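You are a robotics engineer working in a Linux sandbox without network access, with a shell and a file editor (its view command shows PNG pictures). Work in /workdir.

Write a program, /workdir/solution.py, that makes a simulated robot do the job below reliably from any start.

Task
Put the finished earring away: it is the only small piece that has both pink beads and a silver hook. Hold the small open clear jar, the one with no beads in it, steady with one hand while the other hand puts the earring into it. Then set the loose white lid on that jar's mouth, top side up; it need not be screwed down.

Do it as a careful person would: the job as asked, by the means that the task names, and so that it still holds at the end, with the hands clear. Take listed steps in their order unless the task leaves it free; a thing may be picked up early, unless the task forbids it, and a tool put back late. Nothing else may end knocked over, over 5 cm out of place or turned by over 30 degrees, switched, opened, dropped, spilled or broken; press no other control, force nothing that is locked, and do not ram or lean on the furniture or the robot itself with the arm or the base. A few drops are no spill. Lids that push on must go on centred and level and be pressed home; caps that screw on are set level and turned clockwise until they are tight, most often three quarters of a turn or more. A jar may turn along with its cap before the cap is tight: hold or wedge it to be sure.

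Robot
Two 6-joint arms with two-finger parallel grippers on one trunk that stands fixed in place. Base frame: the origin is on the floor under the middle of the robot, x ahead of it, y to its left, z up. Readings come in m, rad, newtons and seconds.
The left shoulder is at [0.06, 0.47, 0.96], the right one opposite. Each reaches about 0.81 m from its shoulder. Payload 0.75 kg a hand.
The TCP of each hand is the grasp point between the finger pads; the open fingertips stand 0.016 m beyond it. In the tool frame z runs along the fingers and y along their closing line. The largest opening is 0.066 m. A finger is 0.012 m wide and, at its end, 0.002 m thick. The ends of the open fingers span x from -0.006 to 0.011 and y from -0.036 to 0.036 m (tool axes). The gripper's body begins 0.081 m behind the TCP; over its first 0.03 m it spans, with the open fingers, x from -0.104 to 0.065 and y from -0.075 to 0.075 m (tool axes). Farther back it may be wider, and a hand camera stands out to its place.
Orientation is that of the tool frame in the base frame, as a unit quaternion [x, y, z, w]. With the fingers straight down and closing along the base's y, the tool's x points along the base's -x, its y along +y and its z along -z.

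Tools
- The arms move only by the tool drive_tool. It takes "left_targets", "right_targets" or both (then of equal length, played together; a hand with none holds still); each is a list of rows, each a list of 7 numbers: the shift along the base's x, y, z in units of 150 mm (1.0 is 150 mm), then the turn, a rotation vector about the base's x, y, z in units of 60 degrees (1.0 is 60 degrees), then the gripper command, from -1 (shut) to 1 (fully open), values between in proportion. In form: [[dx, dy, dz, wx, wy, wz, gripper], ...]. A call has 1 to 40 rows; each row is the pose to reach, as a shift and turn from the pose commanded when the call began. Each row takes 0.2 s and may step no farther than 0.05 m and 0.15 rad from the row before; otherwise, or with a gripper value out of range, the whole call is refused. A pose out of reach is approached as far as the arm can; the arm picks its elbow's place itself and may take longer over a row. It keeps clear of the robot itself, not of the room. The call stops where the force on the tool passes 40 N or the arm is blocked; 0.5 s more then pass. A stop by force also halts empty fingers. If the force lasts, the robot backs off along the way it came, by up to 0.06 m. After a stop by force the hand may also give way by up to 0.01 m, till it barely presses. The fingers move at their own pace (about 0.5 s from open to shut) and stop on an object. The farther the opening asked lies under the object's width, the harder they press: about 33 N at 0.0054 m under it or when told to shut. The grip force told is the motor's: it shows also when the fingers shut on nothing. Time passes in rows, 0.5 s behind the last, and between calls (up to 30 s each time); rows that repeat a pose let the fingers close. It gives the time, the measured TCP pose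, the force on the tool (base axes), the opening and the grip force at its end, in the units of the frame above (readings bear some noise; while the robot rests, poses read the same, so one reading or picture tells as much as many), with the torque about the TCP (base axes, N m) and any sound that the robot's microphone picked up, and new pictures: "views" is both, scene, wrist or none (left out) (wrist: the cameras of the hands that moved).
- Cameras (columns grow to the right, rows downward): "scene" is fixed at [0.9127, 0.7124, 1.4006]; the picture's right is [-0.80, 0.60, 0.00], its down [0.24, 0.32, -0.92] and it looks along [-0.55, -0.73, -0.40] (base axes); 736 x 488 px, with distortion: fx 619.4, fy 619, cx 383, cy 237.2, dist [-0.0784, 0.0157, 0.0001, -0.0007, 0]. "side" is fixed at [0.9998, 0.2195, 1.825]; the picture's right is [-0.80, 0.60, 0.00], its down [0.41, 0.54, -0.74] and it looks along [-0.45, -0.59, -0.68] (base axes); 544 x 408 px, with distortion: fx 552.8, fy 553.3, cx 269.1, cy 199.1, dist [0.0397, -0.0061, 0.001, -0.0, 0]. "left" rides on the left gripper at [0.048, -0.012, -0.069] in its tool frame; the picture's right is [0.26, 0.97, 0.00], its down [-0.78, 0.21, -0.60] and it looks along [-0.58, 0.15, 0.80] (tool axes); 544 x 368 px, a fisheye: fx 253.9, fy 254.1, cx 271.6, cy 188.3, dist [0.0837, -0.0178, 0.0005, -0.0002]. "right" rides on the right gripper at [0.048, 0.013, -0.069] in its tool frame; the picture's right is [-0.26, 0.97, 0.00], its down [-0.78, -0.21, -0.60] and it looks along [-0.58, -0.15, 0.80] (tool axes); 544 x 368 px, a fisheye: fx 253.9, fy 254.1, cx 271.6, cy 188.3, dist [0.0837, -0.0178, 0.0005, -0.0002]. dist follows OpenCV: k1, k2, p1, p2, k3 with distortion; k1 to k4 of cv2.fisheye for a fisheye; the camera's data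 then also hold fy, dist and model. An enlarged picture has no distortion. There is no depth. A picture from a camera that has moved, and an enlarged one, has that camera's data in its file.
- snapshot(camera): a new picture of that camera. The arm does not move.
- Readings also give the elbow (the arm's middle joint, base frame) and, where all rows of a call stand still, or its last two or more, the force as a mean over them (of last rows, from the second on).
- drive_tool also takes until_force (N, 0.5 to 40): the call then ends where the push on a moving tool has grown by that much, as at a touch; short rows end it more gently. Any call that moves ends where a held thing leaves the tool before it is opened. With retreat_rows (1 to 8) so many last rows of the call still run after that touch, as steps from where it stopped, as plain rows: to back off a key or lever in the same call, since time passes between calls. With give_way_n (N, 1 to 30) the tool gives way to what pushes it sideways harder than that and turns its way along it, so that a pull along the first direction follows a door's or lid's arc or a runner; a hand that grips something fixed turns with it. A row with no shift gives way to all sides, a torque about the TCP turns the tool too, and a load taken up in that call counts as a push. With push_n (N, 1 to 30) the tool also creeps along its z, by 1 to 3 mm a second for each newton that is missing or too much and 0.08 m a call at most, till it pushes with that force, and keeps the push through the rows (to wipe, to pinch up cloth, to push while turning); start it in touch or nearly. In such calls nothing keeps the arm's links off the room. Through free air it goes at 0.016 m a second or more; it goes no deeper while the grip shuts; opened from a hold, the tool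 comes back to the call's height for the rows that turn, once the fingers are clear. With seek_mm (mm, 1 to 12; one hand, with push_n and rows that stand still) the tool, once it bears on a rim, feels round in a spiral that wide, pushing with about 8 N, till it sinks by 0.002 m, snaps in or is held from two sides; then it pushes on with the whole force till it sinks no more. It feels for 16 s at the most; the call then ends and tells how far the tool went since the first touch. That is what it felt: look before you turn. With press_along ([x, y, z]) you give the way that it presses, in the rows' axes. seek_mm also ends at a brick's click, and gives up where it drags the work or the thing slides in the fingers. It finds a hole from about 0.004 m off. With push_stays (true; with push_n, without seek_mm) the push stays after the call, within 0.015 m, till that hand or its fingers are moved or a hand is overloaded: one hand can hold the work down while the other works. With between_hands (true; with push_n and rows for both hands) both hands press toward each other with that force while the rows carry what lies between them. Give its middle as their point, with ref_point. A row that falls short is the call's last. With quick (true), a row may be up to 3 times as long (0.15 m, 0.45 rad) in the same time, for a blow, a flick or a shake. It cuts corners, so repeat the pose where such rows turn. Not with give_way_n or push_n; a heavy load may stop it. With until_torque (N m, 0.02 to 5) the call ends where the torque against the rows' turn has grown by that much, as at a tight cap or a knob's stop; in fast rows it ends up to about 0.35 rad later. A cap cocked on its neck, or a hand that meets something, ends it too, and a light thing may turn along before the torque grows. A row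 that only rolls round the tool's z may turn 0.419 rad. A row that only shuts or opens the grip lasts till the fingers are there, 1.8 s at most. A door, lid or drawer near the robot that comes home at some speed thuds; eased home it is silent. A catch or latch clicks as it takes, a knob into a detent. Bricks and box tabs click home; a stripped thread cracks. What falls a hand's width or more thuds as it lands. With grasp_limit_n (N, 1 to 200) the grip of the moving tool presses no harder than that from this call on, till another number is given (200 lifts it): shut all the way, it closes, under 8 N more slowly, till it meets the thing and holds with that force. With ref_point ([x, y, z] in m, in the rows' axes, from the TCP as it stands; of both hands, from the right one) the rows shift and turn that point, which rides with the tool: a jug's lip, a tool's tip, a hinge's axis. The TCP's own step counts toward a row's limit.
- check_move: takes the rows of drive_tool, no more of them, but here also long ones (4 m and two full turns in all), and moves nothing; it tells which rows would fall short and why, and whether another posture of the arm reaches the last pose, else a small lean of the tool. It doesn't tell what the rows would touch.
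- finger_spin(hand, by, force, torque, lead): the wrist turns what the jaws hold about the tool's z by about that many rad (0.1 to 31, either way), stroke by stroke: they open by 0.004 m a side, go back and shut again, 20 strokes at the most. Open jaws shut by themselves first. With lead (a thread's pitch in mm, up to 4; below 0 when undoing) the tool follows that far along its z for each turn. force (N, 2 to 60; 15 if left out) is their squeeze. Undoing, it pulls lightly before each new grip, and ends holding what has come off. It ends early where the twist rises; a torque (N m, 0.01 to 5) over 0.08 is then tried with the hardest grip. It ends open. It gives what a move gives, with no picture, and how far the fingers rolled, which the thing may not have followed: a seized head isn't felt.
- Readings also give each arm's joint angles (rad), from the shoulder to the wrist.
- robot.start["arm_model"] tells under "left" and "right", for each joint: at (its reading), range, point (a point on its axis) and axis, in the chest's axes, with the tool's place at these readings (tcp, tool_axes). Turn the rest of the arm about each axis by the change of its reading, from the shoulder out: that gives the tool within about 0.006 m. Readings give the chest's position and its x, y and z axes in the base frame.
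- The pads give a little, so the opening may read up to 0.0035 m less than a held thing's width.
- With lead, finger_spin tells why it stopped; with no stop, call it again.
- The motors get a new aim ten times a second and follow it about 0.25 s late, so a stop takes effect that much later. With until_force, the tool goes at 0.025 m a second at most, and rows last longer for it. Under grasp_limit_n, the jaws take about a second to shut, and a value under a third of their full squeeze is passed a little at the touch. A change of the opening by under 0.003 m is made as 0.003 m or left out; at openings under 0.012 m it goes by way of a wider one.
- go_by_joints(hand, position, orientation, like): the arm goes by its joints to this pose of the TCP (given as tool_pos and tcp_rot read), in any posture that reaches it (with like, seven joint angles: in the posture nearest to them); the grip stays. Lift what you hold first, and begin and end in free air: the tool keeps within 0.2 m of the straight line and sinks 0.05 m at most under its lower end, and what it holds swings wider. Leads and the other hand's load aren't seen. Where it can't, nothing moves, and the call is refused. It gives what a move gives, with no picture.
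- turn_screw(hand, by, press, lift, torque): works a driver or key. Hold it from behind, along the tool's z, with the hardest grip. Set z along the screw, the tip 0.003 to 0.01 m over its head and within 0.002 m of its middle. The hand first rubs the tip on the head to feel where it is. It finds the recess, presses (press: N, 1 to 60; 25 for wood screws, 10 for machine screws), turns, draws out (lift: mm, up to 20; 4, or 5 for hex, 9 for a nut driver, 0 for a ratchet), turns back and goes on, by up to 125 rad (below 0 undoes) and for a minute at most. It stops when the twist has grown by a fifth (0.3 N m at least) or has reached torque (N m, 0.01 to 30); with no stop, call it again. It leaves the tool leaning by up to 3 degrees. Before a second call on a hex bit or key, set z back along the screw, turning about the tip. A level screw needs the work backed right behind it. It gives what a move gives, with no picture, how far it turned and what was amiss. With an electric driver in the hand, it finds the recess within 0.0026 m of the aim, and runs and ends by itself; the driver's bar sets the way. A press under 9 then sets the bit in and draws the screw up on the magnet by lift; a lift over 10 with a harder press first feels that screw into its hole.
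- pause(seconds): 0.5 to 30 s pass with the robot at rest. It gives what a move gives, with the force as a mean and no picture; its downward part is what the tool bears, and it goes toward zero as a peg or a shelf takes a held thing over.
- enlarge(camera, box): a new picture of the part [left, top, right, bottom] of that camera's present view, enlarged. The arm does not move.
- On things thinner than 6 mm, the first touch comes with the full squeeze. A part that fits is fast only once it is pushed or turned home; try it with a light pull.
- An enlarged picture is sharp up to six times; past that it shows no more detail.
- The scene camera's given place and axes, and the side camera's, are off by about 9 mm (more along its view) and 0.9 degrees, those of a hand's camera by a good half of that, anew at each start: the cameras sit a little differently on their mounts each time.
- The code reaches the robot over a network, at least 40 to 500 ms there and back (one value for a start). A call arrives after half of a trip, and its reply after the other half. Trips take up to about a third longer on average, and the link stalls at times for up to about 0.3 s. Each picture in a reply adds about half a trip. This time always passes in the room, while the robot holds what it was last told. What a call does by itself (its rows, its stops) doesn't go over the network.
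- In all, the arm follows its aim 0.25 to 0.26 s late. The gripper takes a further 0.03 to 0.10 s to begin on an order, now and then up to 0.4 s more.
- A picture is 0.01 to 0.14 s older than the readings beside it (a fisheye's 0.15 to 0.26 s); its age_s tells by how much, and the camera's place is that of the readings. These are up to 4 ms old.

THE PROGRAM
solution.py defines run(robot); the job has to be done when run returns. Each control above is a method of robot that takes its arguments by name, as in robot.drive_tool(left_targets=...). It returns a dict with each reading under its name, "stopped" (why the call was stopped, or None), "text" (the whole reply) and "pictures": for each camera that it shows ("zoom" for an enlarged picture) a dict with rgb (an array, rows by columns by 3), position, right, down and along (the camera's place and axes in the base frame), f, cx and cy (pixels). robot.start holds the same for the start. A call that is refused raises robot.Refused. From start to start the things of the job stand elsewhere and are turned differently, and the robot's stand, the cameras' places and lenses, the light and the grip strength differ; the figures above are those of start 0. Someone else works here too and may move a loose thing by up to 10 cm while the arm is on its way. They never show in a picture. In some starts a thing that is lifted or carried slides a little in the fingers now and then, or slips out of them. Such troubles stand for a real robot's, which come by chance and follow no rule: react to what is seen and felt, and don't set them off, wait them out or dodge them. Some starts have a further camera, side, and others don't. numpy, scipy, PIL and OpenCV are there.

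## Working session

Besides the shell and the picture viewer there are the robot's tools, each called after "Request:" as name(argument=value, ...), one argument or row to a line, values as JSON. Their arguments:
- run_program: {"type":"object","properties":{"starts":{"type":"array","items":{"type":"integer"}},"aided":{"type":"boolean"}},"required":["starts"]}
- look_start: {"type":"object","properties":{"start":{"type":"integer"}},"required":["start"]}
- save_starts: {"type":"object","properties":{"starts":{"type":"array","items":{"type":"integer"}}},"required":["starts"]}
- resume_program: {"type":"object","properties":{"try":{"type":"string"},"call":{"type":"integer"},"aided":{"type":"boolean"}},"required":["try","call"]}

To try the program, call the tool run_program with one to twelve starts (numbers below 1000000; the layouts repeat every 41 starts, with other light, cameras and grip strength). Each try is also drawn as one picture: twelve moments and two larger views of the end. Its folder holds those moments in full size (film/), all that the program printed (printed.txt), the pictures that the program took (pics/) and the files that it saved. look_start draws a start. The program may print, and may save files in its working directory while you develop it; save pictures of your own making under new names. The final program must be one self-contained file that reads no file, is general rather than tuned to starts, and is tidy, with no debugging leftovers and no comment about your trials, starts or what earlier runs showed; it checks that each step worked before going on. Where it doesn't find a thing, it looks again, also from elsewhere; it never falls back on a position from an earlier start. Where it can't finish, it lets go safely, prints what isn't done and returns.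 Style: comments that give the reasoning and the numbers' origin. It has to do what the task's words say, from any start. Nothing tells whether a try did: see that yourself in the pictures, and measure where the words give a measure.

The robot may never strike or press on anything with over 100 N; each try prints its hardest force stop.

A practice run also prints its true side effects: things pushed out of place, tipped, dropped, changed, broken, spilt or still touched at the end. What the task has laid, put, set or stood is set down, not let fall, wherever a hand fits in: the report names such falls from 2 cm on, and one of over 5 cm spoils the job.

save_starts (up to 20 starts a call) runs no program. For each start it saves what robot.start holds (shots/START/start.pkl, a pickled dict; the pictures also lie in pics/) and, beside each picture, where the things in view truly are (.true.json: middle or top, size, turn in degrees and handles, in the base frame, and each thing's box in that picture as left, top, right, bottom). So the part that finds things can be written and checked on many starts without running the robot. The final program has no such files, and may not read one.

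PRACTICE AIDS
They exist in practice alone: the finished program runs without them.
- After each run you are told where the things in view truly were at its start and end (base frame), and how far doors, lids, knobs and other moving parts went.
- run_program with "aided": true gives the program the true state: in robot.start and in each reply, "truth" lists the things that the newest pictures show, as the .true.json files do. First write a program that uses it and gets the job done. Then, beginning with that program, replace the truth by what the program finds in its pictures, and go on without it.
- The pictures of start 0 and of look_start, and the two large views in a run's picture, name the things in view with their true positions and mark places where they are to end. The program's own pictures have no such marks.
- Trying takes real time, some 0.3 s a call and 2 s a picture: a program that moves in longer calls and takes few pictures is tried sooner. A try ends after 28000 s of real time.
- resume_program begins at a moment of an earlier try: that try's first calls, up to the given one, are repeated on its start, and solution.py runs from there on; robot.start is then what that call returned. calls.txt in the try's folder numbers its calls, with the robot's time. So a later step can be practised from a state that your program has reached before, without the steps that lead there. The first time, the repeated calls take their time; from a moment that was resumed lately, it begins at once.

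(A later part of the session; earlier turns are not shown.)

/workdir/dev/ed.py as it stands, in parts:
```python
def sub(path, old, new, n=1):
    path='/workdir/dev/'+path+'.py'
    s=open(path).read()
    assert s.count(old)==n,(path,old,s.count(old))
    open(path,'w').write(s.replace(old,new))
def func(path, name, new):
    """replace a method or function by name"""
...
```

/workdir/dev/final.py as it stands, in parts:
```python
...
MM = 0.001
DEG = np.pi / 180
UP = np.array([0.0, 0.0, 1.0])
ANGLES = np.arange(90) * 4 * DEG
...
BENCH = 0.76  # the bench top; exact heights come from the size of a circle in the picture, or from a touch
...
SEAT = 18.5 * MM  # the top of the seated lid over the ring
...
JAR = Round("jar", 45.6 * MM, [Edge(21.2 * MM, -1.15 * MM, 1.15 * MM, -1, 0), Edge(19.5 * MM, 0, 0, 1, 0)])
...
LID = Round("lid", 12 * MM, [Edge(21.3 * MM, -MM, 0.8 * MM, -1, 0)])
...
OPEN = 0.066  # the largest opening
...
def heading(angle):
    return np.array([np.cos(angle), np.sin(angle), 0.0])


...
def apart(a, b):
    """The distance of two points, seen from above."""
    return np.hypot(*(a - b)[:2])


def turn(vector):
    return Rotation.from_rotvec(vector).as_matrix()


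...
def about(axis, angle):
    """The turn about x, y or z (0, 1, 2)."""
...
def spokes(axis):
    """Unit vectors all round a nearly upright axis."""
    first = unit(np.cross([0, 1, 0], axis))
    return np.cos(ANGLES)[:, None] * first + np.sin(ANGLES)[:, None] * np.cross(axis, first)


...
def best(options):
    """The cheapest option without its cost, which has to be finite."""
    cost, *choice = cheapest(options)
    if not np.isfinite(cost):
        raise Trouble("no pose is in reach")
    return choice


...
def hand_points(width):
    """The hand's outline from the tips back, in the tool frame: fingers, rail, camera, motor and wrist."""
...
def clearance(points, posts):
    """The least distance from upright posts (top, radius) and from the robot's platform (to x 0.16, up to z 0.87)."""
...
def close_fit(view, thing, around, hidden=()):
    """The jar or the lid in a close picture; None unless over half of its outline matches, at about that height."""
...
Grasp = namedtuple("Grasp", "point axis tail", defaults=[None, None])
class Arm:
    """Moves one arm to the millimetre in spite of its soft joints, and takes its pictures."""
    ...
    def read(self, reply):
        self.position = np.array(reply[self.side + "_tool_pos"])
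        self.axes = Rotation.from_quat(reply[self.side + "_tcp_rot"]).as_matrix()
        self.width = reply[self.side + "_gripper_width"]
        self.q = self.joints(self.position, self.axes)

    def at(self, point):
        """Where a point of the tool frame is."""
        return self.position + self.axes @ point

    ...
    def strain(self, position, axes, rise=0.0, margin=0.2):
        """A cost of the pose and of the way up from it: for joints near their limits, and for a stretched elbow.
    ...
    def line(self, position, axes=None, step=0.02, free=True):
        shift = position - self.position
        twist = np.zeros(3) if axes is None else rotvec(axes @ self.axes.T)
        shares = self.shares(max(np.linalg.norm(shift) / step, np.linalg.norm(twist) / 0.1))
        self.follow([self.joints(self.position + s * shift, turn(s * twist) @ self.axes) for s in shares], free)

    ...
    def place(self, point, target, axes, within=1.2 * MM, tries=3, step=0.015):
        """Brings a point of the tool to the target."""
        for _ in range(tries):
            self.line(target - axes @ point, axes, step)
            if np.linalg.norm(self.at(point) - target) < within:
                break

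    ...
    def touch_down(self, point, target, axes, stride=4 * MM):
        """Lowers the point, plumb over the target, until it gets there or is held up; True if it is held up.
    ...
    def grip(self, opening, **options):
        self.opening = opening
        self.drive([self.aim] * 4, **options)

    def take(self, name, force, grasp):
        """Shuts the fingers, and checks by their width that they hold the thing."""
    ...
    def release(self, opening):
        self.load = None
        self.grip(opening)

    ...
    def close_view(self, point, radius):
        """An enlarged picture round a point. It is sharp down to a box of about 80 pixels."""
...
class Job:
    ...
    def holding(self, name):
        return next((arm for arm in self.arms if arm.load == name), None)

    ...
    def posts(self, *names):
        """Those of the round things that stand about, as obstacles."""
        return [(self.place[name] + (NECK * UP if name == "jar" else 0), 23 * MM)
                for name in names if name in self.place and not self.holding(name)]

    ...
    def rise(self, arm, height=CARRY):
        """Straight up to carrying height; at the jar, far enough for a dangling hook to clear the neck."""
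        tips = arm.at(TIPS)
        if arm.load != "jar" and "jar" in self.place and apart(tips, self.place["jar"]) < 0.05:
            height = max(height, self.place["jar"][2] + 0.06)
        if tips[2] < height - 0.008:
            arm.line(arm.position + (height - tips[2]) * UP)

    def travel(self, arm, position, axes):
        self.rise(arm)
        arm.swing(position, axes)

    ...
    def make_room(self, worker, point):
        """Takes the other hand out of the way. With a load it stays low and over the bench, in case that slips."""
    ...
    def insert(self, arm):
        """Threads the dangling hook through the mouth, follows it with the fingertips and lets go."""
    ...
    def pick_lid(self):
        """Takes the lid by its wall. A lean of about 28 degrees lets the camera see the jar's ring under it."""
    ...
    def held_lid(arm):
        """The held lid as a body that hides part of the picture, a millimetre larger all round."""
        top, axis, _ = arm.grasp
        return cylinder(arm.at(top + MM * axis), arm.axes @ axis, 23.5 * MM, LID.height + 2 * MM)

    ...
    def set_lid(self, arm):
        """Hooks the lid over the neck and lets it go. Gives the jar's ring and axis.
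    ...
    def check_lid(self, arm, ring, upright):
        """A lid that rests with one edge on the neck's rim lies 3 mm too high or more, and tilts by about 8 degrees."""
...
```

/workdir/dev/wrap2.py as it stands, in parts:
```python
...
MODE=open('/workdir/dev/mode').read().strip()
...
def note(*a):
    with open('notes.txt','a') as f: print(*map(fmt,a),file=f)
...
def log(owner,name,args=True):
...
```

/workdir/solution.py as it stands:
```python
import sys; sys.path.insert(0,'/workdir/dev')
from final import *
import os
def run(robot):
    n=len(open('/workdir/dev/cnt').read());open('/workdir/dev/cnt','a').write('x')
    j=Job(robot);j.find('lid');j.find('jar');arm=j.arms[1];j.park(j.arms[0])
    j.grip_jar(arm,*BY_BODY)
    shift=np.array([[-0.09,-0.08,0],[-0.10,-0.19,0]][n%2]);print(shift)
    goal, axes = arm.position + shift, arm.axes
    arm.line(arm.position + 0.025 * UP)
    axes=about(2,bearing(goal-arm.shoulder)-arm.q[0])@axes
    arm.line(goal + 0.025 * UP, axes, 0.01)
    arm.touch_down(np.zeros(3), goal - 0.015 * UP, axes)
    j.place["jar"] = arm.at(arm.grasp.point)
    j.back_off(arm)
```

```bash
cd /workdir && sed -n 900,1408p dev/final.py
```

```text
        return self.place["earring"], direction, side

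    def spot(self, arm, name, guess):
        """The likeliest sighting within the 10 cm by which a thing may be moved, else the guess."""
        for back in (0, 0.08):  # the fingers hide the arm's own side of the aim, so a second look goes there
            self.hover(arm, guess + back * level(arm.shoulder - guess))
            near = [(apart(place, guess) - 0.1 * likeness, place) for likeness, place in self.observe(arm.view())[name]
                    if likeness > 0.13 and apart(place, guess) < 0.13]
            if near:
                return best(near)[0]
        return guess

    def confirm(self, name, guess):
        """Makes sure of the thing at or near the guess with a close look, and measures it."""
        arm = self.nearest(guess)
        if name == "lid" and guess[2] > BENCH + JAR.height:  # it was left on the jar, but may have slid off
            with suppress(Trouble):
                self.hover(arm, guess)
                return self.measure_round(arm, LID, guess)
            guess = np.r_[guess[:2], BENCH + LID.height]
        seen = self.spot(arm, name, guess)
        self.hover(arm, seen)
        if name == "earring":
            return self.measure_earring(arm, seen, strict=True)
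        if name == "lid":
            return self.measure_round(arm, LID, seen)
        for look in LOOKS:
            self.hover(arm, seen, *look)
            fit = close_fit(arm.close_view(seen, 0.055), JAR, seen)
            # Only the open jar shows both edges of its ring at that size and height, give or take the arm's sag.
            if fit and fit.quality > 0.62 and -0.014 < fit.centre[2] - BENCH - JAR.height < 0.022:
                self.place["jar"] = fit.centre
                return fit
        raise Trouble("that is not the jar")

    def surveys(self):
        """(arm, position, axes) of views that cover both arms' reach; those of a hand with a load come last."""
        views = []
        for lean, inward, arm in product((0, 20), (50, 10, -30, -65), self.arms[::-1]):
            way = -arm.outward * inward * DEG
            if arm.load != "jar":
                views.append((arm, arm.shoulder + 0.42 * heading(way) + 0.04 * UP, stance(way + np.pi, lean * DEG)))
        return sorted(views, key=lambda view: bool(view[0].load))

    def find(self, name):
        """Looks closely at the likeliest places; while that fails, surveys the bench from one pose after another."""
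        if name in self.place:
            self.hints[name] = [(np.inf, self.place.pop(name))]
        tried = []
        for survey in [None, *self.surveys()]:
            if survey:
                self.look_from(*survey)
                self.observe(survey[0].view())
            for _ in range(2):
                hints = [hint for hint in self.hints[name] if all(apart(hint[1], place) > 0.03 for place in tried)]
                if hints:
                    tried.append(max(hints, key=lambda hint: hint[0])[1])
                    with suppress(Trouble):
                        return self.confirm(name, tried[-1])
        raise NotFound(f"the {name} was not found")

    # ---- The jar

    def plan_hold(self, arm, leans, depth):
        """Axes for a grip from the side that leaves the mouth free and points toward the other hand."""
        ring, other = self.place["jar"], self.other(arm)
        outline = hand_points(OPEN)
        options = []
        for aside, lean in product(range(-80, 85, 10), leans):
            axes = stance(bearing(arm.shoulder - ring) + aside * DEG, lean * DEG)
            position = ring - depth * UP - axes @ PADS
            cost = ((lean - leans[0]) / 10) ** 2 + (aside / 60) ** 2 + arm.strain(position, axes, 0.08)
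            cost += 2 * shortfall(clearance(position + outline @ axes.T, self.posts("lid")), 0.025, 0.005)
            if other.load == "jar":
                cost += 2 * shortfall(-level(axes[:, 2]) @ level(other.axes[:, 2]), 1, 0.9)
            elif arm is not self.lifter:
                cost += 2 * shortfall(axes[:, 2] @ level(other.shoulder - ring), 0.5, -0.3)
            options.append((cost, axes))
        return best(options)[0]

    def grip_jar(self, arm, leans, depth):
        """Closes in with two looks on the way, as the open fingers have only 10 mm to spare on each side."""
        ring, axes = self.place["jar"], self.plan_hold(arm, leans, depth)
        back = -level(axes[:, 2])
        arm.opening = OPEN
        self.travel(arm, ring + 0.06 * UP + 0.03 * back - axes @ PADS, axes)
        for offset in (0.027 * UP + 0.025 * back, -depth * UP - 0.02 * axes[:, 2]):
            ring = plumb(self.measure_round(arm, JAR, ring), arm.at(PADS))
            arm.place(PADS, ring + offset, axes, 3 * MM)
        arm.place(PADS, ring - depth * UP, axes, 1.5 * MM)
        arm.take("jar", 8, Grasp(arm.axes.T @ (ring - arm.position)))  # 8 N: ample for a small empty jar

    def back_off(self, arm):
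        """Lets the jar go, and draws the fingers out along themselves."""
        arm.release(OPEN)
        arm.line(arm.position - 0.06 * arm.axes[:, 2])
        self.rise(arm)

    def carry_jar(self, arm, ring):
        """Takes the jar to a place in the air, upright, with the hand turned toward the other arm."""
        point = arm.grasp.point
        if np.linalg.norm(arm.at(point) - ring) > 0.02:
            way = bearing(ring - arm.shoulder) - 30 * DEG * arm.outward
            axes = about(2, way - bearing(arm.axes[:, 2])) @ arm.axes
            self.rise(arm, ring[2] - 0.02)
            arm.swing(ring - axes @ point, axes)
        self.place["jar"] = arm.at(point)

    def hand_over_jar(self, giver, grip):
        self.carry_jar(giver, MEETING)
        self.grip_jar(self.other(giver), *grip)
        self.back_off(giver)

    def free_spots(self, arm):
        """(cost, shift) of the places for the jar that both arms reach well, by how far and how littered they are."""
        jar, view = self.place["jar"], arm.view()
        top = TopView(view, jar - JAR.height * UP, 0.24, 2 * MM)
        itself = top.of(view.silhouette(cylinder(jar + NECK * UP, UP, 0.027, 0.06))) > 0
        smooth = np.hypot(*np.gradient(top.of(view.brightness()))) < 0.035  # bare bench; what is hidden is not
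        litter = ndimage.uniform_filter(np.float32(~smooth & ~itself), 30)
        # A bench's edge may be anywhere, but the way between things that lie on it is bench too.
        others = [self.place[name] for name in ("lid", "earring") if name in self.place]
        between = [jar + share * (other - jar) for other in others for share in np.linspace(0, 1, 20)]
        return [(apart(spot, jar) + 2 * mess, (spot - jar) * [1, 1, 0])
                for spot, mess in zip(top.points[::4, ::4].reshape(-1, 3), litter[::4, ::4].ravel())
                if spot[0] > 0.3 and all(apart(spot, each.shoulder) < SHARED - 0.03 for each in self.arms)
                and any(apart(spot, point) < 0.035 for point in between)
                and all(apart(spot, other) > 0.075 for other in others)]

    def bring_jar(self):
        """Finds the jar, and moves it along the bench if one of the arms would have to stretch for it."""
        self.find("jar")
        arm = min(self.arms, key=lambda arm: apart(arm.shoulder, self.place["jar"]))
        if apart(self.other(arm).shoulder, self.place["jar"]) < SHARED:
            return
        self.hover(arm, self.place["jar"])
        self.measure_round(arm, JAR, self.place["jar"])
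        spots = self.free_spots(arm)
        if spots:
            self.grip_jar(arm, *BY_BODY)
            goal, axes = arm.position + best(spots)[0], arm.axes
            arm.line(arm.position + 0.018 * UP)  # over loose beads and the lid, yet no height to fall from
            arm.line(goal + 0.018 * UP, axes, 0.01)
            arm.touch_down(np.zeros(3), goal - 0.015 * UP, axes)
            self.place["jar"] = arm.at(arm.grasp.point)
            self.back_off(arm)

    def let_go_of_jar(self):
        """Leaves the jar standing on the bench, if it is held."""
        holder = self.holding("jar")
        if holder and self.lifter:
            if not self.lifter.load:
                self.hand_over_jar(holder, BY_RING)
            self.set_down(self.lifter)
            self.lifter = None
        elif holder:
            self.back_off(holder)

    # ---- The earring

    def plan_pick(self, arm, centre, direction):
        """The axes for a pinch across the beads, and the point of the fingertips that meets the bench.

        The fingers should slant 25 degrees toward the hook, so that it later hangs ahead of them.
        """
        outline = hand_points(18 * MM)
        options = []
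        for flip, lean, skew, sway in product((0, 1), range(-20, 35, 5), (0, 12, -12, 24, -24), (0, 10, -10)):
            tilt = lean if flip else -lean
            axes = stance(direction + flip * np.pi + skew * DEG, tilt * DEG, sway * DEG)
            point = TIPS + [np.clip(tilt / 25, -1, 1) * (TIP_HALF - MM), 0, 0]
            position = centre - BEAD * UP - axes @ point
            cost = ((25 - lean) / 40) ** 2 + 0.3 * flip + (skew / 20) ** 2 + (sway / 10) ** 2
            cost += arm.strain(position, axes, 0.1)
            cost += 3 * shortfall(clearance(position + outline @ axes.T, self.posts("jar", "lid")), 0.015, 0.002)
            options.append((cost, axes, point))
        return best(options)

    def pick_earring(self, arm):
        centre, planned, _ = self.find("earring")
        self.empty_pink = None
        planned_axes, point = self.plan_pick(arm, centre, planned)
        self.make_room(arm, centre)
        arm.opening = 18 * MM  # 6 mm to spare on each side of the beads
        self.travel(arm, arm.vantage(centre, planned_axes, point, 0.09), planned_axes)
        for back in (0.03, 0):
            centre, direction, _ = self.measure_earring(arm, centre)
            axes = about(2, direction - planned) @ planned_axes
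            arm.place(point, centre + 8 * MM * UP - back * axes[:, 2], axes, 2 * MM)
        centre, direction, side = self.measure_earring(arm, centre)
        # The touch gives the bench's exact height, and with it the picture gives the beads' exact place.
        for _ in range(4):
            axes = about(2, direction - planned) @ planned_axes
            if not arm.touch_down(point, centre - 0.025 * UP, axes):
                raise Trouble("the bench was not felt")
            centre, direction, side = self.measure_earring(arm, np.r_[centre[:2], arm.at(point)[2] + BEAD])
            along, across, _ = about(2, -direction) @ (centre - arm.at(point))
            if abs(along) < 1.6 * MM and abs(across) < 3.5 * MM:  # the closing fingers mend a miss across
                break
            arm.line(arm.position + 8 * MM * UP)
            arm.place(point, centre + 5 * MM * UP, axes)
        loop = point + arm.axes.T @ (BEAD * UP + PIVOT * heading(direction))
        axis, tail = (arm.axes.T @ heading(direction + angle) for angle in (0, -side * np.pi / 2))
        arm.take("earring", 12, Grasp(loop, axis, tail))  # 12 N: firm on smooth beads, a third of the full squeeze
        self.rise(arm)

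    def plan_insert(self, arm):
        """Axes with the beads pointing steeply down into the jar, and the hand clear of the one that holds it."""
        other = self.other(arm)
        outline, holder = hand_points(8 * MM), other.position + hand_points(46 * MM) @ other.axes.T
        options = []
        for facing, lean in product(range(0, 360, 10), range(-45, 50, 5)):
            axes = stance(facing * DEG, lean * DEG)
            position = self.place["jar"] + 6 * MM * UP - axes @ TIPS
            steepness = np.arcsin(-(axes @ arm.grasp.axis)[2])
            cost = (lean / 30) ** 2 + arm.strain(position, axes, 0.06) + shortfall(steepness, 45 * DEG, 10 * DEG)
            if np.isfinite(cost):
                points = position + outline @ axes.T
                gap = np.linalg.norm(points[16:, None] - holder, axis=2).min()  # all but the fingers' last 4 cm
                cost += 2 * shortfall(gap, 0.04, 0.015) + shortfall(clearance(points, []), 0.03, 0.01)
            options.append((cost, axes))
        return best(options)[0]

    def insert(self, arm):
        """Threads the dangling hook through the mouth, follows it with the fingertips and lets go."""
        ring, axes, (loop, _, tail) = self.place["jar"], self.plan_insert(arm), arm.grasp
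        hook = loop + 4.5 * MM * tail  # as it hangs, its tail stands out 14 mm to one side, its bow 5 mm to the other
        self.travel(arm, arm.vantage(ring, axes, hook, 0.08) + 0.02 * level(arm.shoulder - ring), axes)
        for height in (0.08, 0.043):  # each arm has its own error, so this hand measures the jar for itself
            arm.line(arm.vantage(ring, axes, hook, height), axes)
            ring = plumb(self.measure_round(arm, JAR, ring), arm.at(hook))
        rim = ring + NECK * UP
        arm.place(hook, rim + 29 * MM * UP, axes)  # the hook's length
        arm.place(hook, rim + 8 * MM * UP, axes, 2 * MM, step=6 * MM)
        end = rim + deepest(axes, axes @ (loop - TIPS)) + MM * axes @ tail
        arm.place(TIPS, end, axes, 2 * MM, tries=2, step=5 * MM)
        arm.release(11 * MM)
        arm.line(arm.position + 0.05 * UP)

    def pink_in_jar(self, holder):
        """The pink that the holding hand sees through the wall, in the jar's lowest 14 mm."""
        layer = holder.at(holder.grasp.point) - (JAR.height - 14 * MM) * UP
        return pink_amount(holder.view(), cylinder(layer, UP, 23 * MM, 16 * MM))

    def earring_in_jar(self):
        """True if the earring has been taken to the jar and is seen in it."""
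        if self.empty_pink is None or self.holding("earring"):
            return False
        holder = self.holding("jar")
        if holder:
            self.park(self.other(holder))
            if self.pink_in_jar(holder) - self.empty_pink > 1.5 * MM ** 2:  # a third of the earring's
                return True
            self.let_go_of_jar()
        # The jar's label can hide the beads from the side, so a look from above decides.
        self.find("jar")
        arm = self.nearest(self.place["jar"])
        for look in LOOKS:
            self.hover(arm, self.place["jar"], *look)
            fit = self.measure_round(arm, JAR, self.place["jar"])
            floor = fit.centre - (JAR.height - 5 * MM) * fit.axis
            spots = pink_spots(arm.close_view(floor, 0.04), floor, 0.035)
            if any(apart(centre, floor) < 21 * MM for centre, *_ in spots):
                return True
        return False

    def stow_earring(self):
        if self.earring_in_jar():
            return
        if "earring" not in self.place:
            self.find("earring")
        if not self.lifter:
            self.bring_jar()
        arm = self.holding("earring") or self.lifter or self.nearest(self.place["earring"])
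        holder = self.other(arm)
        if not self.lifter and apart(holder.shoulder, self.place["jar"]) > SHARED + 0.04:
            if arm.load:
                self.set_down(arm)
            self.grip_jar(arm, *BY_RING)
            self.lifter = arm
        if arm.load == "jar":
            self.hand_over_jar(arm, BY_FOOT)
        if not arm.load:
            self.pick_earring(arm)
        if self.lifter:
            self.carry_jar(holder, MEETING)
        else:
            self.make_room(holder, self.place["jar"])
            self.grip_jar(holder, *BY_BODY)
        self.empty_pink = self.pink_in_jar(holder)
        self.insert(arm)
        if not self.earring_in_jar():
            raise Trouble("the earring is not seen in the jar")

    # ---- The lid

    def lid_picks(self, arm, lean):
        """(cost, axes) of the grips round the lid, with the hand leant that far."""
        lid, outline = self.place["lid"], hand_points(0.06)
        posts = self.posts("jar") if apart(lid, self.place["jar"]) > 0.02 else []
        options = []
        for facing in range(0, 360, 10):
            axes = stance(facing * DEG, lean)
            position = lid - 6 * MM * UP - axes @ TIPS
            cost = arm.strain(position, axes, 0.09, 0.35) + 0.15 * arm.twist(position, axes)
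            options.append((cost + 3 * shortfall(clearance(position + outline @ axes.T, posts), 0.02, 0.003), axes))
        return options

    def lid_settings(self, arm, lean):
        """(cost, axes, side) of the poses at the jar. The lid is low on that side, in line with the arm's sweep."""
        ring = self.place["jar"]
        outward = level(ring - arm.shoulder)
        options = []
        for facing, side in product(range(0, 360, 10), (1, -1)):
            axes = turn(-side * TILT * outward) @ stance(facing * DEG, lean)
            position = ring + 12 * MM * UP + 0.01 * outward - axes @ TIPS
            cost = arm.strain(position, axes, 0.07, 0.35) + 0.15 * arm.twist(position, axes)
            options.append((cost + abs(axes[:, 1] @ outward), axes, side))  # a finger, not friction, takes the catch
        return options

    def pick_lid(self):
        """Takes the lid by its wall. A lean of about 28 degrees lets the camera see the jar's ring under it."""
        self.find("lid")
        arm, lean = best([(cheapest(self.lid_picks(arm, lean))[0] + 2 * cheapest(self.lid_settings(arm, lean))[0]
                           + ((lean / DEG - 28) / 20) ** 2, arm, lean)
                          for arm, lean in product(self.arms, np.arange(20, 55, 5) * DEG)])
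        planned, = best(self.lid_picks(arm, lean))
        lid, corner = self.place["lid"], TIPS + [TIP_HALF, 0, 0]  # the leant fingertips' lowest point
        on_bench = lid[2] < BENCH + 0.04  # else it lies askew on the jar, and its tilt is its own
        self.make_room(arm, lid)
        arm.opening = 0.062
        self.travel(arm, np.r_[lid[:2], max(CARRY, lid[2] + 0.06)] - planned @ corner, planned)
        arm.line(arm.vantage(lid, planned, corner, 0.055), planned)
        for height in (0.025, -0.005):
            fit = self.measure_round(arm, LID, lid)
            lid = plumb(fit, arm.at(corner)) if on_bench else fit.centre
            if height > 0:  # squares the hand to the lid as seen, at another lean if the joints need it
                leant = {more: turn(np.cross(UP, fit.axis)) @ planned @ about(1, more * DEG) for more in range(-12, 13, 4)}
                axes, = best([(abs(more) / 8 + arm.strain(lid - axes @ corner, axes), axes) for more, axes in leant.items()])
            target = lid + 3 * MM * level(axes[:, 0])  # puts the pads' middle on the lid's widest part
            arm.place(corner, target + height * UP, axes, 2 * MM)
        # The pads should cover the whole of the low wall.
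        if on_bench:
            arm.touch_down(corner, target - 0.02 * UP, axes, 3 * MM)
        else:
            arm.nudge(corner, target - 11 * MM * UP, 1.5 * MM)
        top = arm.axes.T @ (lid - arm.position) * [1, 0, 1]  # the closing fingers centre it
        arm.take("lid", 12, Grasp(top, arm.axes.T @ fit.axis))  # 12 N: firm, and no strain on a thin lid
        self.rise(arm)
        return arm

    def measure_held_lid(self, arm):
        """Renews the grasp from a picture, as the lid may have slid. The pads keep it centred between them."""
        top, axis = arm.at(arm.grasp.point), arm.axes @ arm.grasp.axis
        view = arm.close_view(top, 0.04)
        image = view.brightness()
        fits = [fit_round(view, image, SHADED_LID, top + arm.axes @ shift, axis, 0.1, arm.axes[:, 1])
                for shift in np.array([[0, 0, 0], [4, 0, 0], [-4, 0, 0], [0, 0, 4], [0, 0, -4]]) * MM]
        fit = max(fits, key=lambda fit: fit.quality - np.linalg.norm(fit.centre - top) / 0.03)
        if fit.quality < 0.5:
            self.set_down(arm)
            raise Trouble("the lid has shifted in the fingers")
        arm.grasp = Grasp(arm.axes.T @ (fit.centre - arm.position), arm.axes.T @ fit.axis)

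    @staticmethod
    def held_lid(arm):
        """The held lid as a body that hides part of the picture, a millimetre larger all round."""
        top, axis, _ = arm.grasp
        return cylinder(arm.at(top + MM * axis), arm.axes @ axis, 23.5 * MM, LID.height + 2 * MM)

    def align_lid(self, arm, ring, axes, side):
        """Turns the hand until the camera shows the lid tilted by TILT against the jar, from close over it.

        Gives the jar's ring and axis, the way to the lid's low side, and the hand's axes.
        """
        for count in range(7):
            self.measure_held_lid(arm)
            top, axis, _ = arm.grasp
            radius = 0.04 if (arm.at(top) - ring)[2] < 0.075 else 0.055
            fit = self.measure_round(arm, JAR, ring, radius, [self.held_lid(arm)])
            ring, low = plumb(fit, arm.at(top)), side * heading(arm.q[0] + np.pi / 2)
            twist = np.cross(arm.axes @ axis, unit(fit.axis + np.tan(TILT) * low))
            # The fits' own scatter is a degree or two, so the demand eases with each look.
            if np.linalg.norm(twist) < (2 + 0.7 * count) * DEG and 0.05 < (arm.at(top) - ring)[2] < 0.068:
                return ring, fit.axis, low, axes
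            axes = turn(twist) @ arm.axes
            arm.place(top, arm.vantage(ring, axes, top, 0.059) + axes @ top, axes, 3 * MM)
        raise Trouble("the lid does not line up with the jar")

    def find_ring_under(self, arm, guess, upright, low):
        """The jar's ring under the held lid, or None if too little of it matches."""
        view = arm.close_view(guess, 0.045)
        frame = MM * np.array([low, np.cross(UP, low), upright])
        guesses = [(guess + shift @ frame, upright) for shift in product(range(-6, 7, 3), (-1.5, 1.5), (-2, 1, 4))]
        image = view.brightness([self.held_lid(arm)])
        fit = best_fit(view, image, SHADED_JAR, guesses, tilt_doubt=0.005, pinned=upright)
        return fit.centre if fit.quality >= 0.55 * min(fit.seen / 0.6, 1) else None

    def set_lid(self, arm):
        """Hooks the lid over the neck and lets it go. Gives the jar's ring and axis.

        The lid's mouth is barely wider than the neck, less than the hand can aim. So it starts 5 mm to its low side and
        sweeps 6 mm past the middle: the low wall catches the neck and takes the light jar along, centred under it.
        """
        cost, axes, side = cheapest(self.lid_settings(arm, np.arcsin(-arm.grasp.axis[0])))
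        if cost > 3:
            self.set_down(arm)
            raise Trouble("the jar is out of this hand's reach")
        ring, height = self.place["jar"], NECK - 0.5 * MM  # for the middle of the lid's mouth
        self.make_room(arm, ring)
        self.travel(arm, arm.vantage(ring, axes, arm.grasp.point, 0.09), axes)
        for _ in range(3):
            ring, upright, low, axes = self.align_lid(arm, ring, axes, side)
            top, axis, _ = arm.grasp
            start = ring + height * UP + LID.height * unit(UP + np.tan(TILT) * low) + 5 * MM * low
            arm.place(top, start + 5 * MM * UP, axes, 2 * MM)
            arm.nudge(top, start)
            arm.sweep(top, -side * (11 * MM + (arm.at(top) - start) @ low))
            mouth = arm.at(top - LID.height * axis)
            under = mouth - (mouth - ring)[2] * upright
            seen = self.find_ring_under(arm, under, upright, low)
            ring = np.r_[mouth[:2], ring[2]]
            behind = 0 if seen is None else (under - seen) @ low  # only the offset along the sweep shows clearly
            if abs(behind) < 3.5 * MM:  # over half of the 6 mm would be a miss; check_lid judges the rest
                arm.release(0.06)
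                return ring, upright
            # A lid that has passed over the neck was too high; one that has pushed the jar ahead was too low.
            ring, height = ring - behind * low, height + np.sign(behind) * 1.5 * MM
            arm.line(arm.position + 0.02 * UP)
            arm.place(top, arm.vantage(ring, axes, top, 0.059) + axes @ top, axes, 3 * MM)
        raise Trouble("the lid does not catch on the neck")

    def check_lid(self, arm, ring, upright):
        """A lid that rests with one edge on the neck's rim lies 3 mm too high or more, and tilts by about 8 degrees."""
        self.place["jar"], self.place["lid"] = ring, ring + SEAT * UP
        arm.line(arm.position + 0.04 * UP)
        seat = self.place["lid"] + 0.04 * (UP - upright)  # where the camera, with the hand's own tilt, will see it
        view = arm.close_view(seat, 0.045)
        tilts = 0.2 * np.array([[0, 0, 0], [1, 0, 0], [-1, 0, 0], [0, 1, 0], [0, -1, 0]])
        guesses = [(seat + height * UP, turn(tilt) @ upright) for height in (0, 4 * MM) for tilt in tilts]
        fit = best_fit(view, view.brightness(), SHADED_LID, guesses, tilt_doubt=0.2, search=3.5 * MM)
        if fit.quality < 0.5 or (fit.centre - seat) @ upright > 2.2 * MM or fit.axis @ upright < np.cos(7 * DEG):
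            raise Trouble("the lid is not seated")

    def close_jar(self):
        self.let_go_of_jar()
        if self.holding("lid") or "jar" not in self.place:
            self.bring_jar()
        arm = self.holding("lid") or self.pick_lid()
        self.check_lid(arm, *self.set_lid(arm))

    # ---- Troubles

    def note_loss(self, arm):
        """Fingers that have closed further have lost their load. The search for it begins under them."""
        name, tips = arm.load, arm.at(TIPS)
        if name and arm.width < 0.7 * WIDTHS[name][0]:
            arm.load = None
            self.place[name] = np.r_[tips[:2], BENCH + {"jar": JAR.height, "lid": LID.height, "earring": BEAD}[name]]
            if name == "lid" and "jar" in self.place and apart(tips, self.place["jar"]) < 0.05:
                self.place[name] = self.place["jar"] + SEAT * UP

    def retreat(self):
        """Takes the hands up and away, but keeps hold of a jar that is in the air or still to be checked."""
        for arm in sorted(self.arms, key=lambda arm: arm.load == "jar"):
            arm.setbacks.append(arm.q)
            with suppress(*self.troubles):
                arm.rest()
                self.note_loss(arm)
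                if arm.load == "jar" and not self.lifter and (self.empty_pink is None or self.holding("earring")):
                    self.make_room(arm, arm.position)
                    self.back_off(arm)
                self.rise(arm)
        if not self.holding("jar"):
            self.lifter = None

    def attempt(self, step):
        """True if the step works within six tries; a fruitless search of the whole bench counts for three."""
        tries = 6
        while tries > 0:
            try:
                step()
                return True
            except self.troubles as trouble:
                print(f"{step.__name__}: {trouble}")
                tries -= 3 if isinstance(trouble, NotFound) else 1
                self.retreat()
        return False

    def clear_away(self):
        """Sets down whatever is still held, and takes both hands clear."""
        for name in ("earring", "lid"):
            if self.holding(name):
                self.set_down(self.holding(name))
        self.let_go_of_jar()
        for arm in self.arms:
            self.park(arm)


def run(robot):
    job = Job(robot)
    with suppress(*job.troubles):
        job.find("lid")  # so that the hands keep clear of it; it is looked for again when it is needed
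    if not job.attempt(job.stow_earring):
        print("Not done: the earring is not in the jar, and the lid is not on.")
    elif not job.attempt(job.close_jar):
        print("Not done: the earring is in the jar, but the lid is not seated on it.")
    if not job.attempt(job.clear_away):
        print("Not done: the hands are not clear.")
```

```bash
cd /workdir && cat dev/wrap2.py && cat dev/ed.py && cat dev/rep.py && ls runs | tail -30
```

```text
import sys; sys.path.insert(0,'/workdir/dev')
import final as F, pickle, inspect, numpy as np
np.set_printoptions(suppress=True,linewidth=200)
REC=[];T={};J=None;LAST={}
MODE=open('/workdir/dev/mode').read().strip()
def fmt(x):
    if isinstance(x,np.ndarray): return 'M' if x.ndim>1 else np.round(x*1000,1)
    if isinstance(x,(float,np.floating)): return round(float(x),3)
    if isinstance(x,F.Arm): return x.side
    if isinstance(x,F.Round): return x.name
    if isinstance(x,(tuple,list)): return '('+' '.join(str(fmt(y)) for y in x)+')'
    return x
def note(*a):
    with open('notes.txt','a') as f: print(*map(fmt,a),file=f)
def stack(n=5): return [f.function for f in inspect.stack(0)[2:14] if f.function not in('logged','view_','drive_')][:n]
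def log(owner,name,args=True):
    f=getattr(owner,name)
    def logged(*a,**k):
        try: r=f(*a,**k)
        except Exception as e:
            note(' x',name,repr(e));raise
        note(' '+name,'<'+stack()[0],*([x for x in a if isinstance(x,(F.Arm,F.Round,str))]),'->',r);return r
    logged.__name__=name
    setattr(owner,name,logged)
for n in ('measure_round','measure_earring','confirm','earring_in_jar','set_down','hand_over_jar','find_ring_under','stow_earring','close_jar','clear_away'): log(F.Job,n)
for n in ('best_fit','close_fit'): log(F,n)
log(F.Arm,'touch_down')
_take=F.Arm.take
def take(self,name,force,grasp):
    try: _take(self,name,force,grasp)
    finally: note('take',self.side,name,self.width,grasp)
F.Arm.take=take
_held=F.Job.measure_held_lid
def measure_held_lid(self,arm):
    _held(self,arm);note(' in hand',arm.grasp)
F.Job.measure_held_lid=measure_held_lid
_pink=F.Job.pink_in_jar
def pink_in_jar(self,h):
    r=_pink(self,h);note(' pink',r*1e6);return r
F.Job.pink_in_jar=pink_in_jar
_check=F.Job.check_lid
def check_lid(self,arm,ring,upright):
    note(' seat at',ring+F.SEAT*F.UP+0.04*(F.UP-upright),upright);_check(self,arm,ring,upright)
    LAST['n']=LAST.get('n',0)+1
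    if MODE=='repick' and LAST['n']<3: raise F.Trouble('forced')
F.Job.check_lid=check_lid
_view=F.Arm.view
def view_(self,picture=None):
    st=stack(4)
    if picture is self.first_picture and st[0]=='close_view': return _view(self,picture)
    picture=picture or self.robot.snapshot(camera=self.side)['pictures'][self.side]
    v=_view(self,picture)
    REC.append(dict(picture=picture,position=v.position,axes=v.axes,tool=(self.position,self.axes),width=self.width,side=self.side,stack=st,place=dict(J.place) if J else {},truth=dict(T),extra=dict(grasp=tuple(self.grasp or ()))))
    if 'jar lid' in T and 'spare bead jar' in T and ('find_ring_under' in st or 'check_lid' in st):
        d=T['jar lid']-T['spare bead jar'];l=F.heading(self.q[0])
        note('   true lid-jar (rad,tan,z)',np.array([d@l,d@np.cross(F.UP,l),d[2]]),'jar',T['spare bead jar'])
    return v
F.Arm.view=view_
_init=F.Job.__init__
def __init__(self,robot):
    global J
    _init(self,robot);J=self
F.Job.__init__=__init__
class Spy:
    def __init__(s,r): s.r=r
    def __getattr__(s,n):
        a=getattr(s.r,n)
        if n not in ('snapshot','enlarge','drive_tool'): return a
        def f(**k):
            rep=a(**k);LAST['r']=rep
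            for t in rep.get('truth',[]): T[t['name']]=np.array(t['centre'])
            return rep
        return f
_drive=F.Arm.drive
def drive_(self,poses,**o):
    try: _drive(self,poses,**o)
    finally:
        st=stack();r=LAST['r'];oth='left' if self.side=='right' else 'right'
        with open('drive.txt','a') as f: print(round(r['t'],1),self.side[0],'/'.join(x[:9] for x in st if x not in('follow','attempt','run')),np.round(self.position*1000,1),'aim',np.round((self.aim[0]-self.position)*1000).astype(int),'q',np.round(self.q,2),'F',r[self.side+'_force'],r[oth+'_force'],'w',self.width,'STOP' if r['stopped'] else '',file=f)
F.Arm.drive=drive_
_retreat=F.Job.retreat
def retreat(self):
    note('!! retreat',sys.exc_info()[1]);_retreat(self)
F.Job.retreat=retreat
def run(robot):
    if MODE in('lid','repick'): F.Job.stow_earring=lambda self: self.find('jar')
    try: F.run(Spy(robot))
    finally: pickle.dump(REC,open('rec.pkl','wb'))
def sub(path, old, new, n=1):
    path='/workdir/dev/'+path+'.py'
    s=open(path).read()
    assert s.count(old)==n,(path,old,s.count(old))
    open(path,'w').write(s.replace(old,new))
def func(path, name, new):
    """replace a method or function by name"""
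    import re
    path='/workdir/dev/'+path+'.py'
    s=open(path).read()
    m=re.search(r'^( *)def '+name+r'\(',s,re.M);assert m,name
    ind=m.group(1)
    e=re.search(r'^(?: {0,%d}\S)'%len(ind),s[m.end():].split('\n',1)[1],re.M)
    end=len(s) if not e else s.index('\n',m.end())+1+e.start()
    tail='\n' if ind else '\n\n'
    open(path,'w').write(s[:m.start()]+(new.strip('\n')+'\n'+tail if new else '')+s[end:])
import sys,glob,re,os
for d in sorted(glob.glob(f'runs/{sys.argv[1]}*'.replace('$*',''))):
    print('==',d)
    pat=sys.argv[2] if len(sys.argv)>2 else '.'
    if os.path.exists(d+'/notes.txt'):
        for l in open(d+'/notes.txt'):
            if re.search(pat,l) and (len(sys.argv)>2 or 'observe' not in l): print(l.rstrip()[:170])
043_start36
043_start37
043_start38
043_start39
043_start40
043_start41
044_start10
044_start3
044_start35
044_start41
045_start123
045_start124
045_start125
045_start126
045_start127
045_start128
045_start129
045_start130
045_start131
045_start132
046_start124
046_start128
047_start124
047_start128
047_start131
047_start17
047_start22
047_start41
048_start126
048_start3
```

```bash
cd /workdir && cp dev/final.py dev/final_v1.py && cat > /tmp/e1.py <<'EOF'
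import sys; sys.path.insert(0,'/workdir/dev')
from ed import sub, func
sub('final','''                leant = {more: turn(np.cross(UP, fit.axis)) @ planned @ about(1, more * DEG) for more in range(-12, 13, 4)}
                axes, = best([(abs(more) / 8 + arm.strain(lid - axes @ corner, axes), axes) for more, axes in leant.items()])
''','''                square = turn(np.cross(UP, fit.axis)) @ planned
                leant = [(abs(more) / 8, square @ about(1, more * DEG)) for more in range(-12, 13, 4)]
                axes, = best([(cost + arm.strain(lid - axes @ corner, axes), axes) for cost, axes in leant])
''')
sub('final','''        arm.take("lid", 12, Grasp(top, arm.axes.T @ fit.axis))  # 12 N: firm, and no strain on a thin lid
        self.rise(arm)
        return arm
''','''        arm.take("lid", 12, Grasp(top, arm.axes.T @ fit.axis))  # 12 N: firm, and no strain on a thin lid
        return arm

    def lid_holds_fast(self, arm):
        """Lifts the lid off the jar. If the jar comes along, the lid was seated after all, and both are put back."""
        position, axes, ring = arm.position, arm.axes, self.place["jar"]
        arm.origins["lid"] = position - (JAR.height + SEAT - LID.height) * UP, axes
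        arm.line(position + 0.045 * UP)  # from this height on, the camera sees the whole ring under the lid
        if close_fit(arm.close_view(ring, 0.055), JAR, ring, [self.held_lid(arm)]):
            return False
        arm.line(position + 0.012 * UP, axes, 0.01)
        arm.touch_down(np.zeros(3), position - 0.012 * UP, axes, 3 * MM)
        arm.release(0.06)
        return True
''')
sub('final','''                arm.release(0.06)
                return ring, upright
''','''                # Let go, the lid may lodge with its high edge on the rim. The finger at its low side pushes it home.
                arm.release(0.052)  # 4 mm to spare on each side
                arm.sweep(top, -side * 7 * MM)
                arm.grip(0.06)
                return np.r_[(arm.at(top - LID.height * axis) + 4 * MM * low)[:2], ring[2]], upright
''')
sub('final','''        """A lid that rests with one edge on the neck's rim lies 3 mm too high or more, and tilts by about 8 degrees."""''',
'''        """Judges by the lid's height: with one edge on the neck's rim, its middle lies 3 mm too high or more."""''')
sub('final',''' > 2.2 * MM or fit.axis @ upright < np.cos(7 * DEG):''',''' > 2.2 * MM:''')
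sub('final','''        arm = self.holding("lid") or self.pick_lid()
        self.check_lid(arm, *self.set_lid(arm))
''','''        arm = self.holding("lid")
        if not arm:
            arm = self.pick_lid()
            if self.lid_on_jar() and self.lid_holds_fast(arm):
                return
            self.rise(arm)
        self.check_lid(arm, *self.set_lid(arm))
''')
sub('final','''    def lid_picks(self, arm, lean):
''','''    def lid_on_jar(self):
        """True if the lid was last seen nearer the height of the jar's mouth than that of the bench."""
        return self.place["lid"][2] > BENCH + 0.04

    def lid_picks(self, arm, lean):
''')
sub('final','''        posts = self.posts("jar") if apart(lid, self.place["jar"]) > 0.02 else []
''','''        posts = [] if self.lid_on_jar() else self.posts("jar")
''')
sub('final','''        on_bench = lid[2] < BENCH + 0.04  # else it lies askew on the jar, and its tilt is its own
''','''        on_bench = not self.lid_on_jar()  # askew on the jar, its tilt in the picture is its own, not the hand's
''')
func('final','set_down','''
    def set_down(self, arm):
        """Takes the load back to where it was picked up, or beside that place if the jar now stands there."""
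        origin, axes = arm.origins[arm.load]
        outline = np.vstack([hand_points(OPEN) @ axes.T, axes @ arm.grasp.point + 23 * MM * spokes(UP)])
        spots = [origin + way * heading(angle) for way in (0, 0.02, 0.04, 0.06, 0.08) for angle in ANGLES[::10]]
        position, = best([(apart(spot, origin) - 10 * min(clearance(spot + outline, self.posts("jar")), 0.02), spot)
                          for spot in spots])
        self.make_room(arm, position)
        self.travel(arm, position + 0.09 * UP, axes)
        arm.line(position + 0.015 * UP, axes)
        arm.touch_down(np.zeros(3), position - 0.015 * UP, axes)
        self.place[arm.load] = arm.at(arm.grasp.point)
        arm.release(min(OPEN, arm.width + 0.02))
        self.rise(arm)
''')
EOF
python /tmp/e1.py && awk 'length>120' dev/final.py; python -c "
import sys; sys.path.insert(0,'dev'); import final"
python - <<'EOF'
s=open('/workdir/dev/wrap2.py').read()
s=s.replace("'clear_away'): log(F.Job,n)","'clear_away','lid_holds_fast'): log(F.Job,n)")
s=s.replace("""_view=F.Arm.view
""","""_sweep=F.Arm.sweep
def sweep(self,point,distance):
    def tr(tag):
        self.robot.snapshot(camera=self.side)
        if 'jar lid' in T and 'spare bead jar' in T:
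            d=T['jar lid']-T['spare bead jar'];l=F.heading(self.q[0])
            note('   '+tag,'true lid-jar (rad,tan,z)',np.array([d@l,d@np.cross(F.UP,l),d[2]]),'jar',T['spare bead jar'],'dist',distance)
    if self.load and MODE in('short','shortonly'):
        LAST['s']=LAST.get('s',0)+1
        if LAST['s']==1: distance-=np.sign(distance)*0.0075
    if not self.load:
        tr('before push')
        if MODE=='shortonly' and LAST['s']==1: return
    _sweep(self,point,distance)
F.Arm.sweep=sweep
_view=F.Arm.view
""")
s=s.replace("if MODE in('lid','repick')","if MODE in('lid','repick','short','shortonly')")
open('/workdir/dev/wrap2.py','w').write(s)
EOF
echo short > dev/mode; cp dev/wrap2.py solution.py
```

```text
(no output)
```

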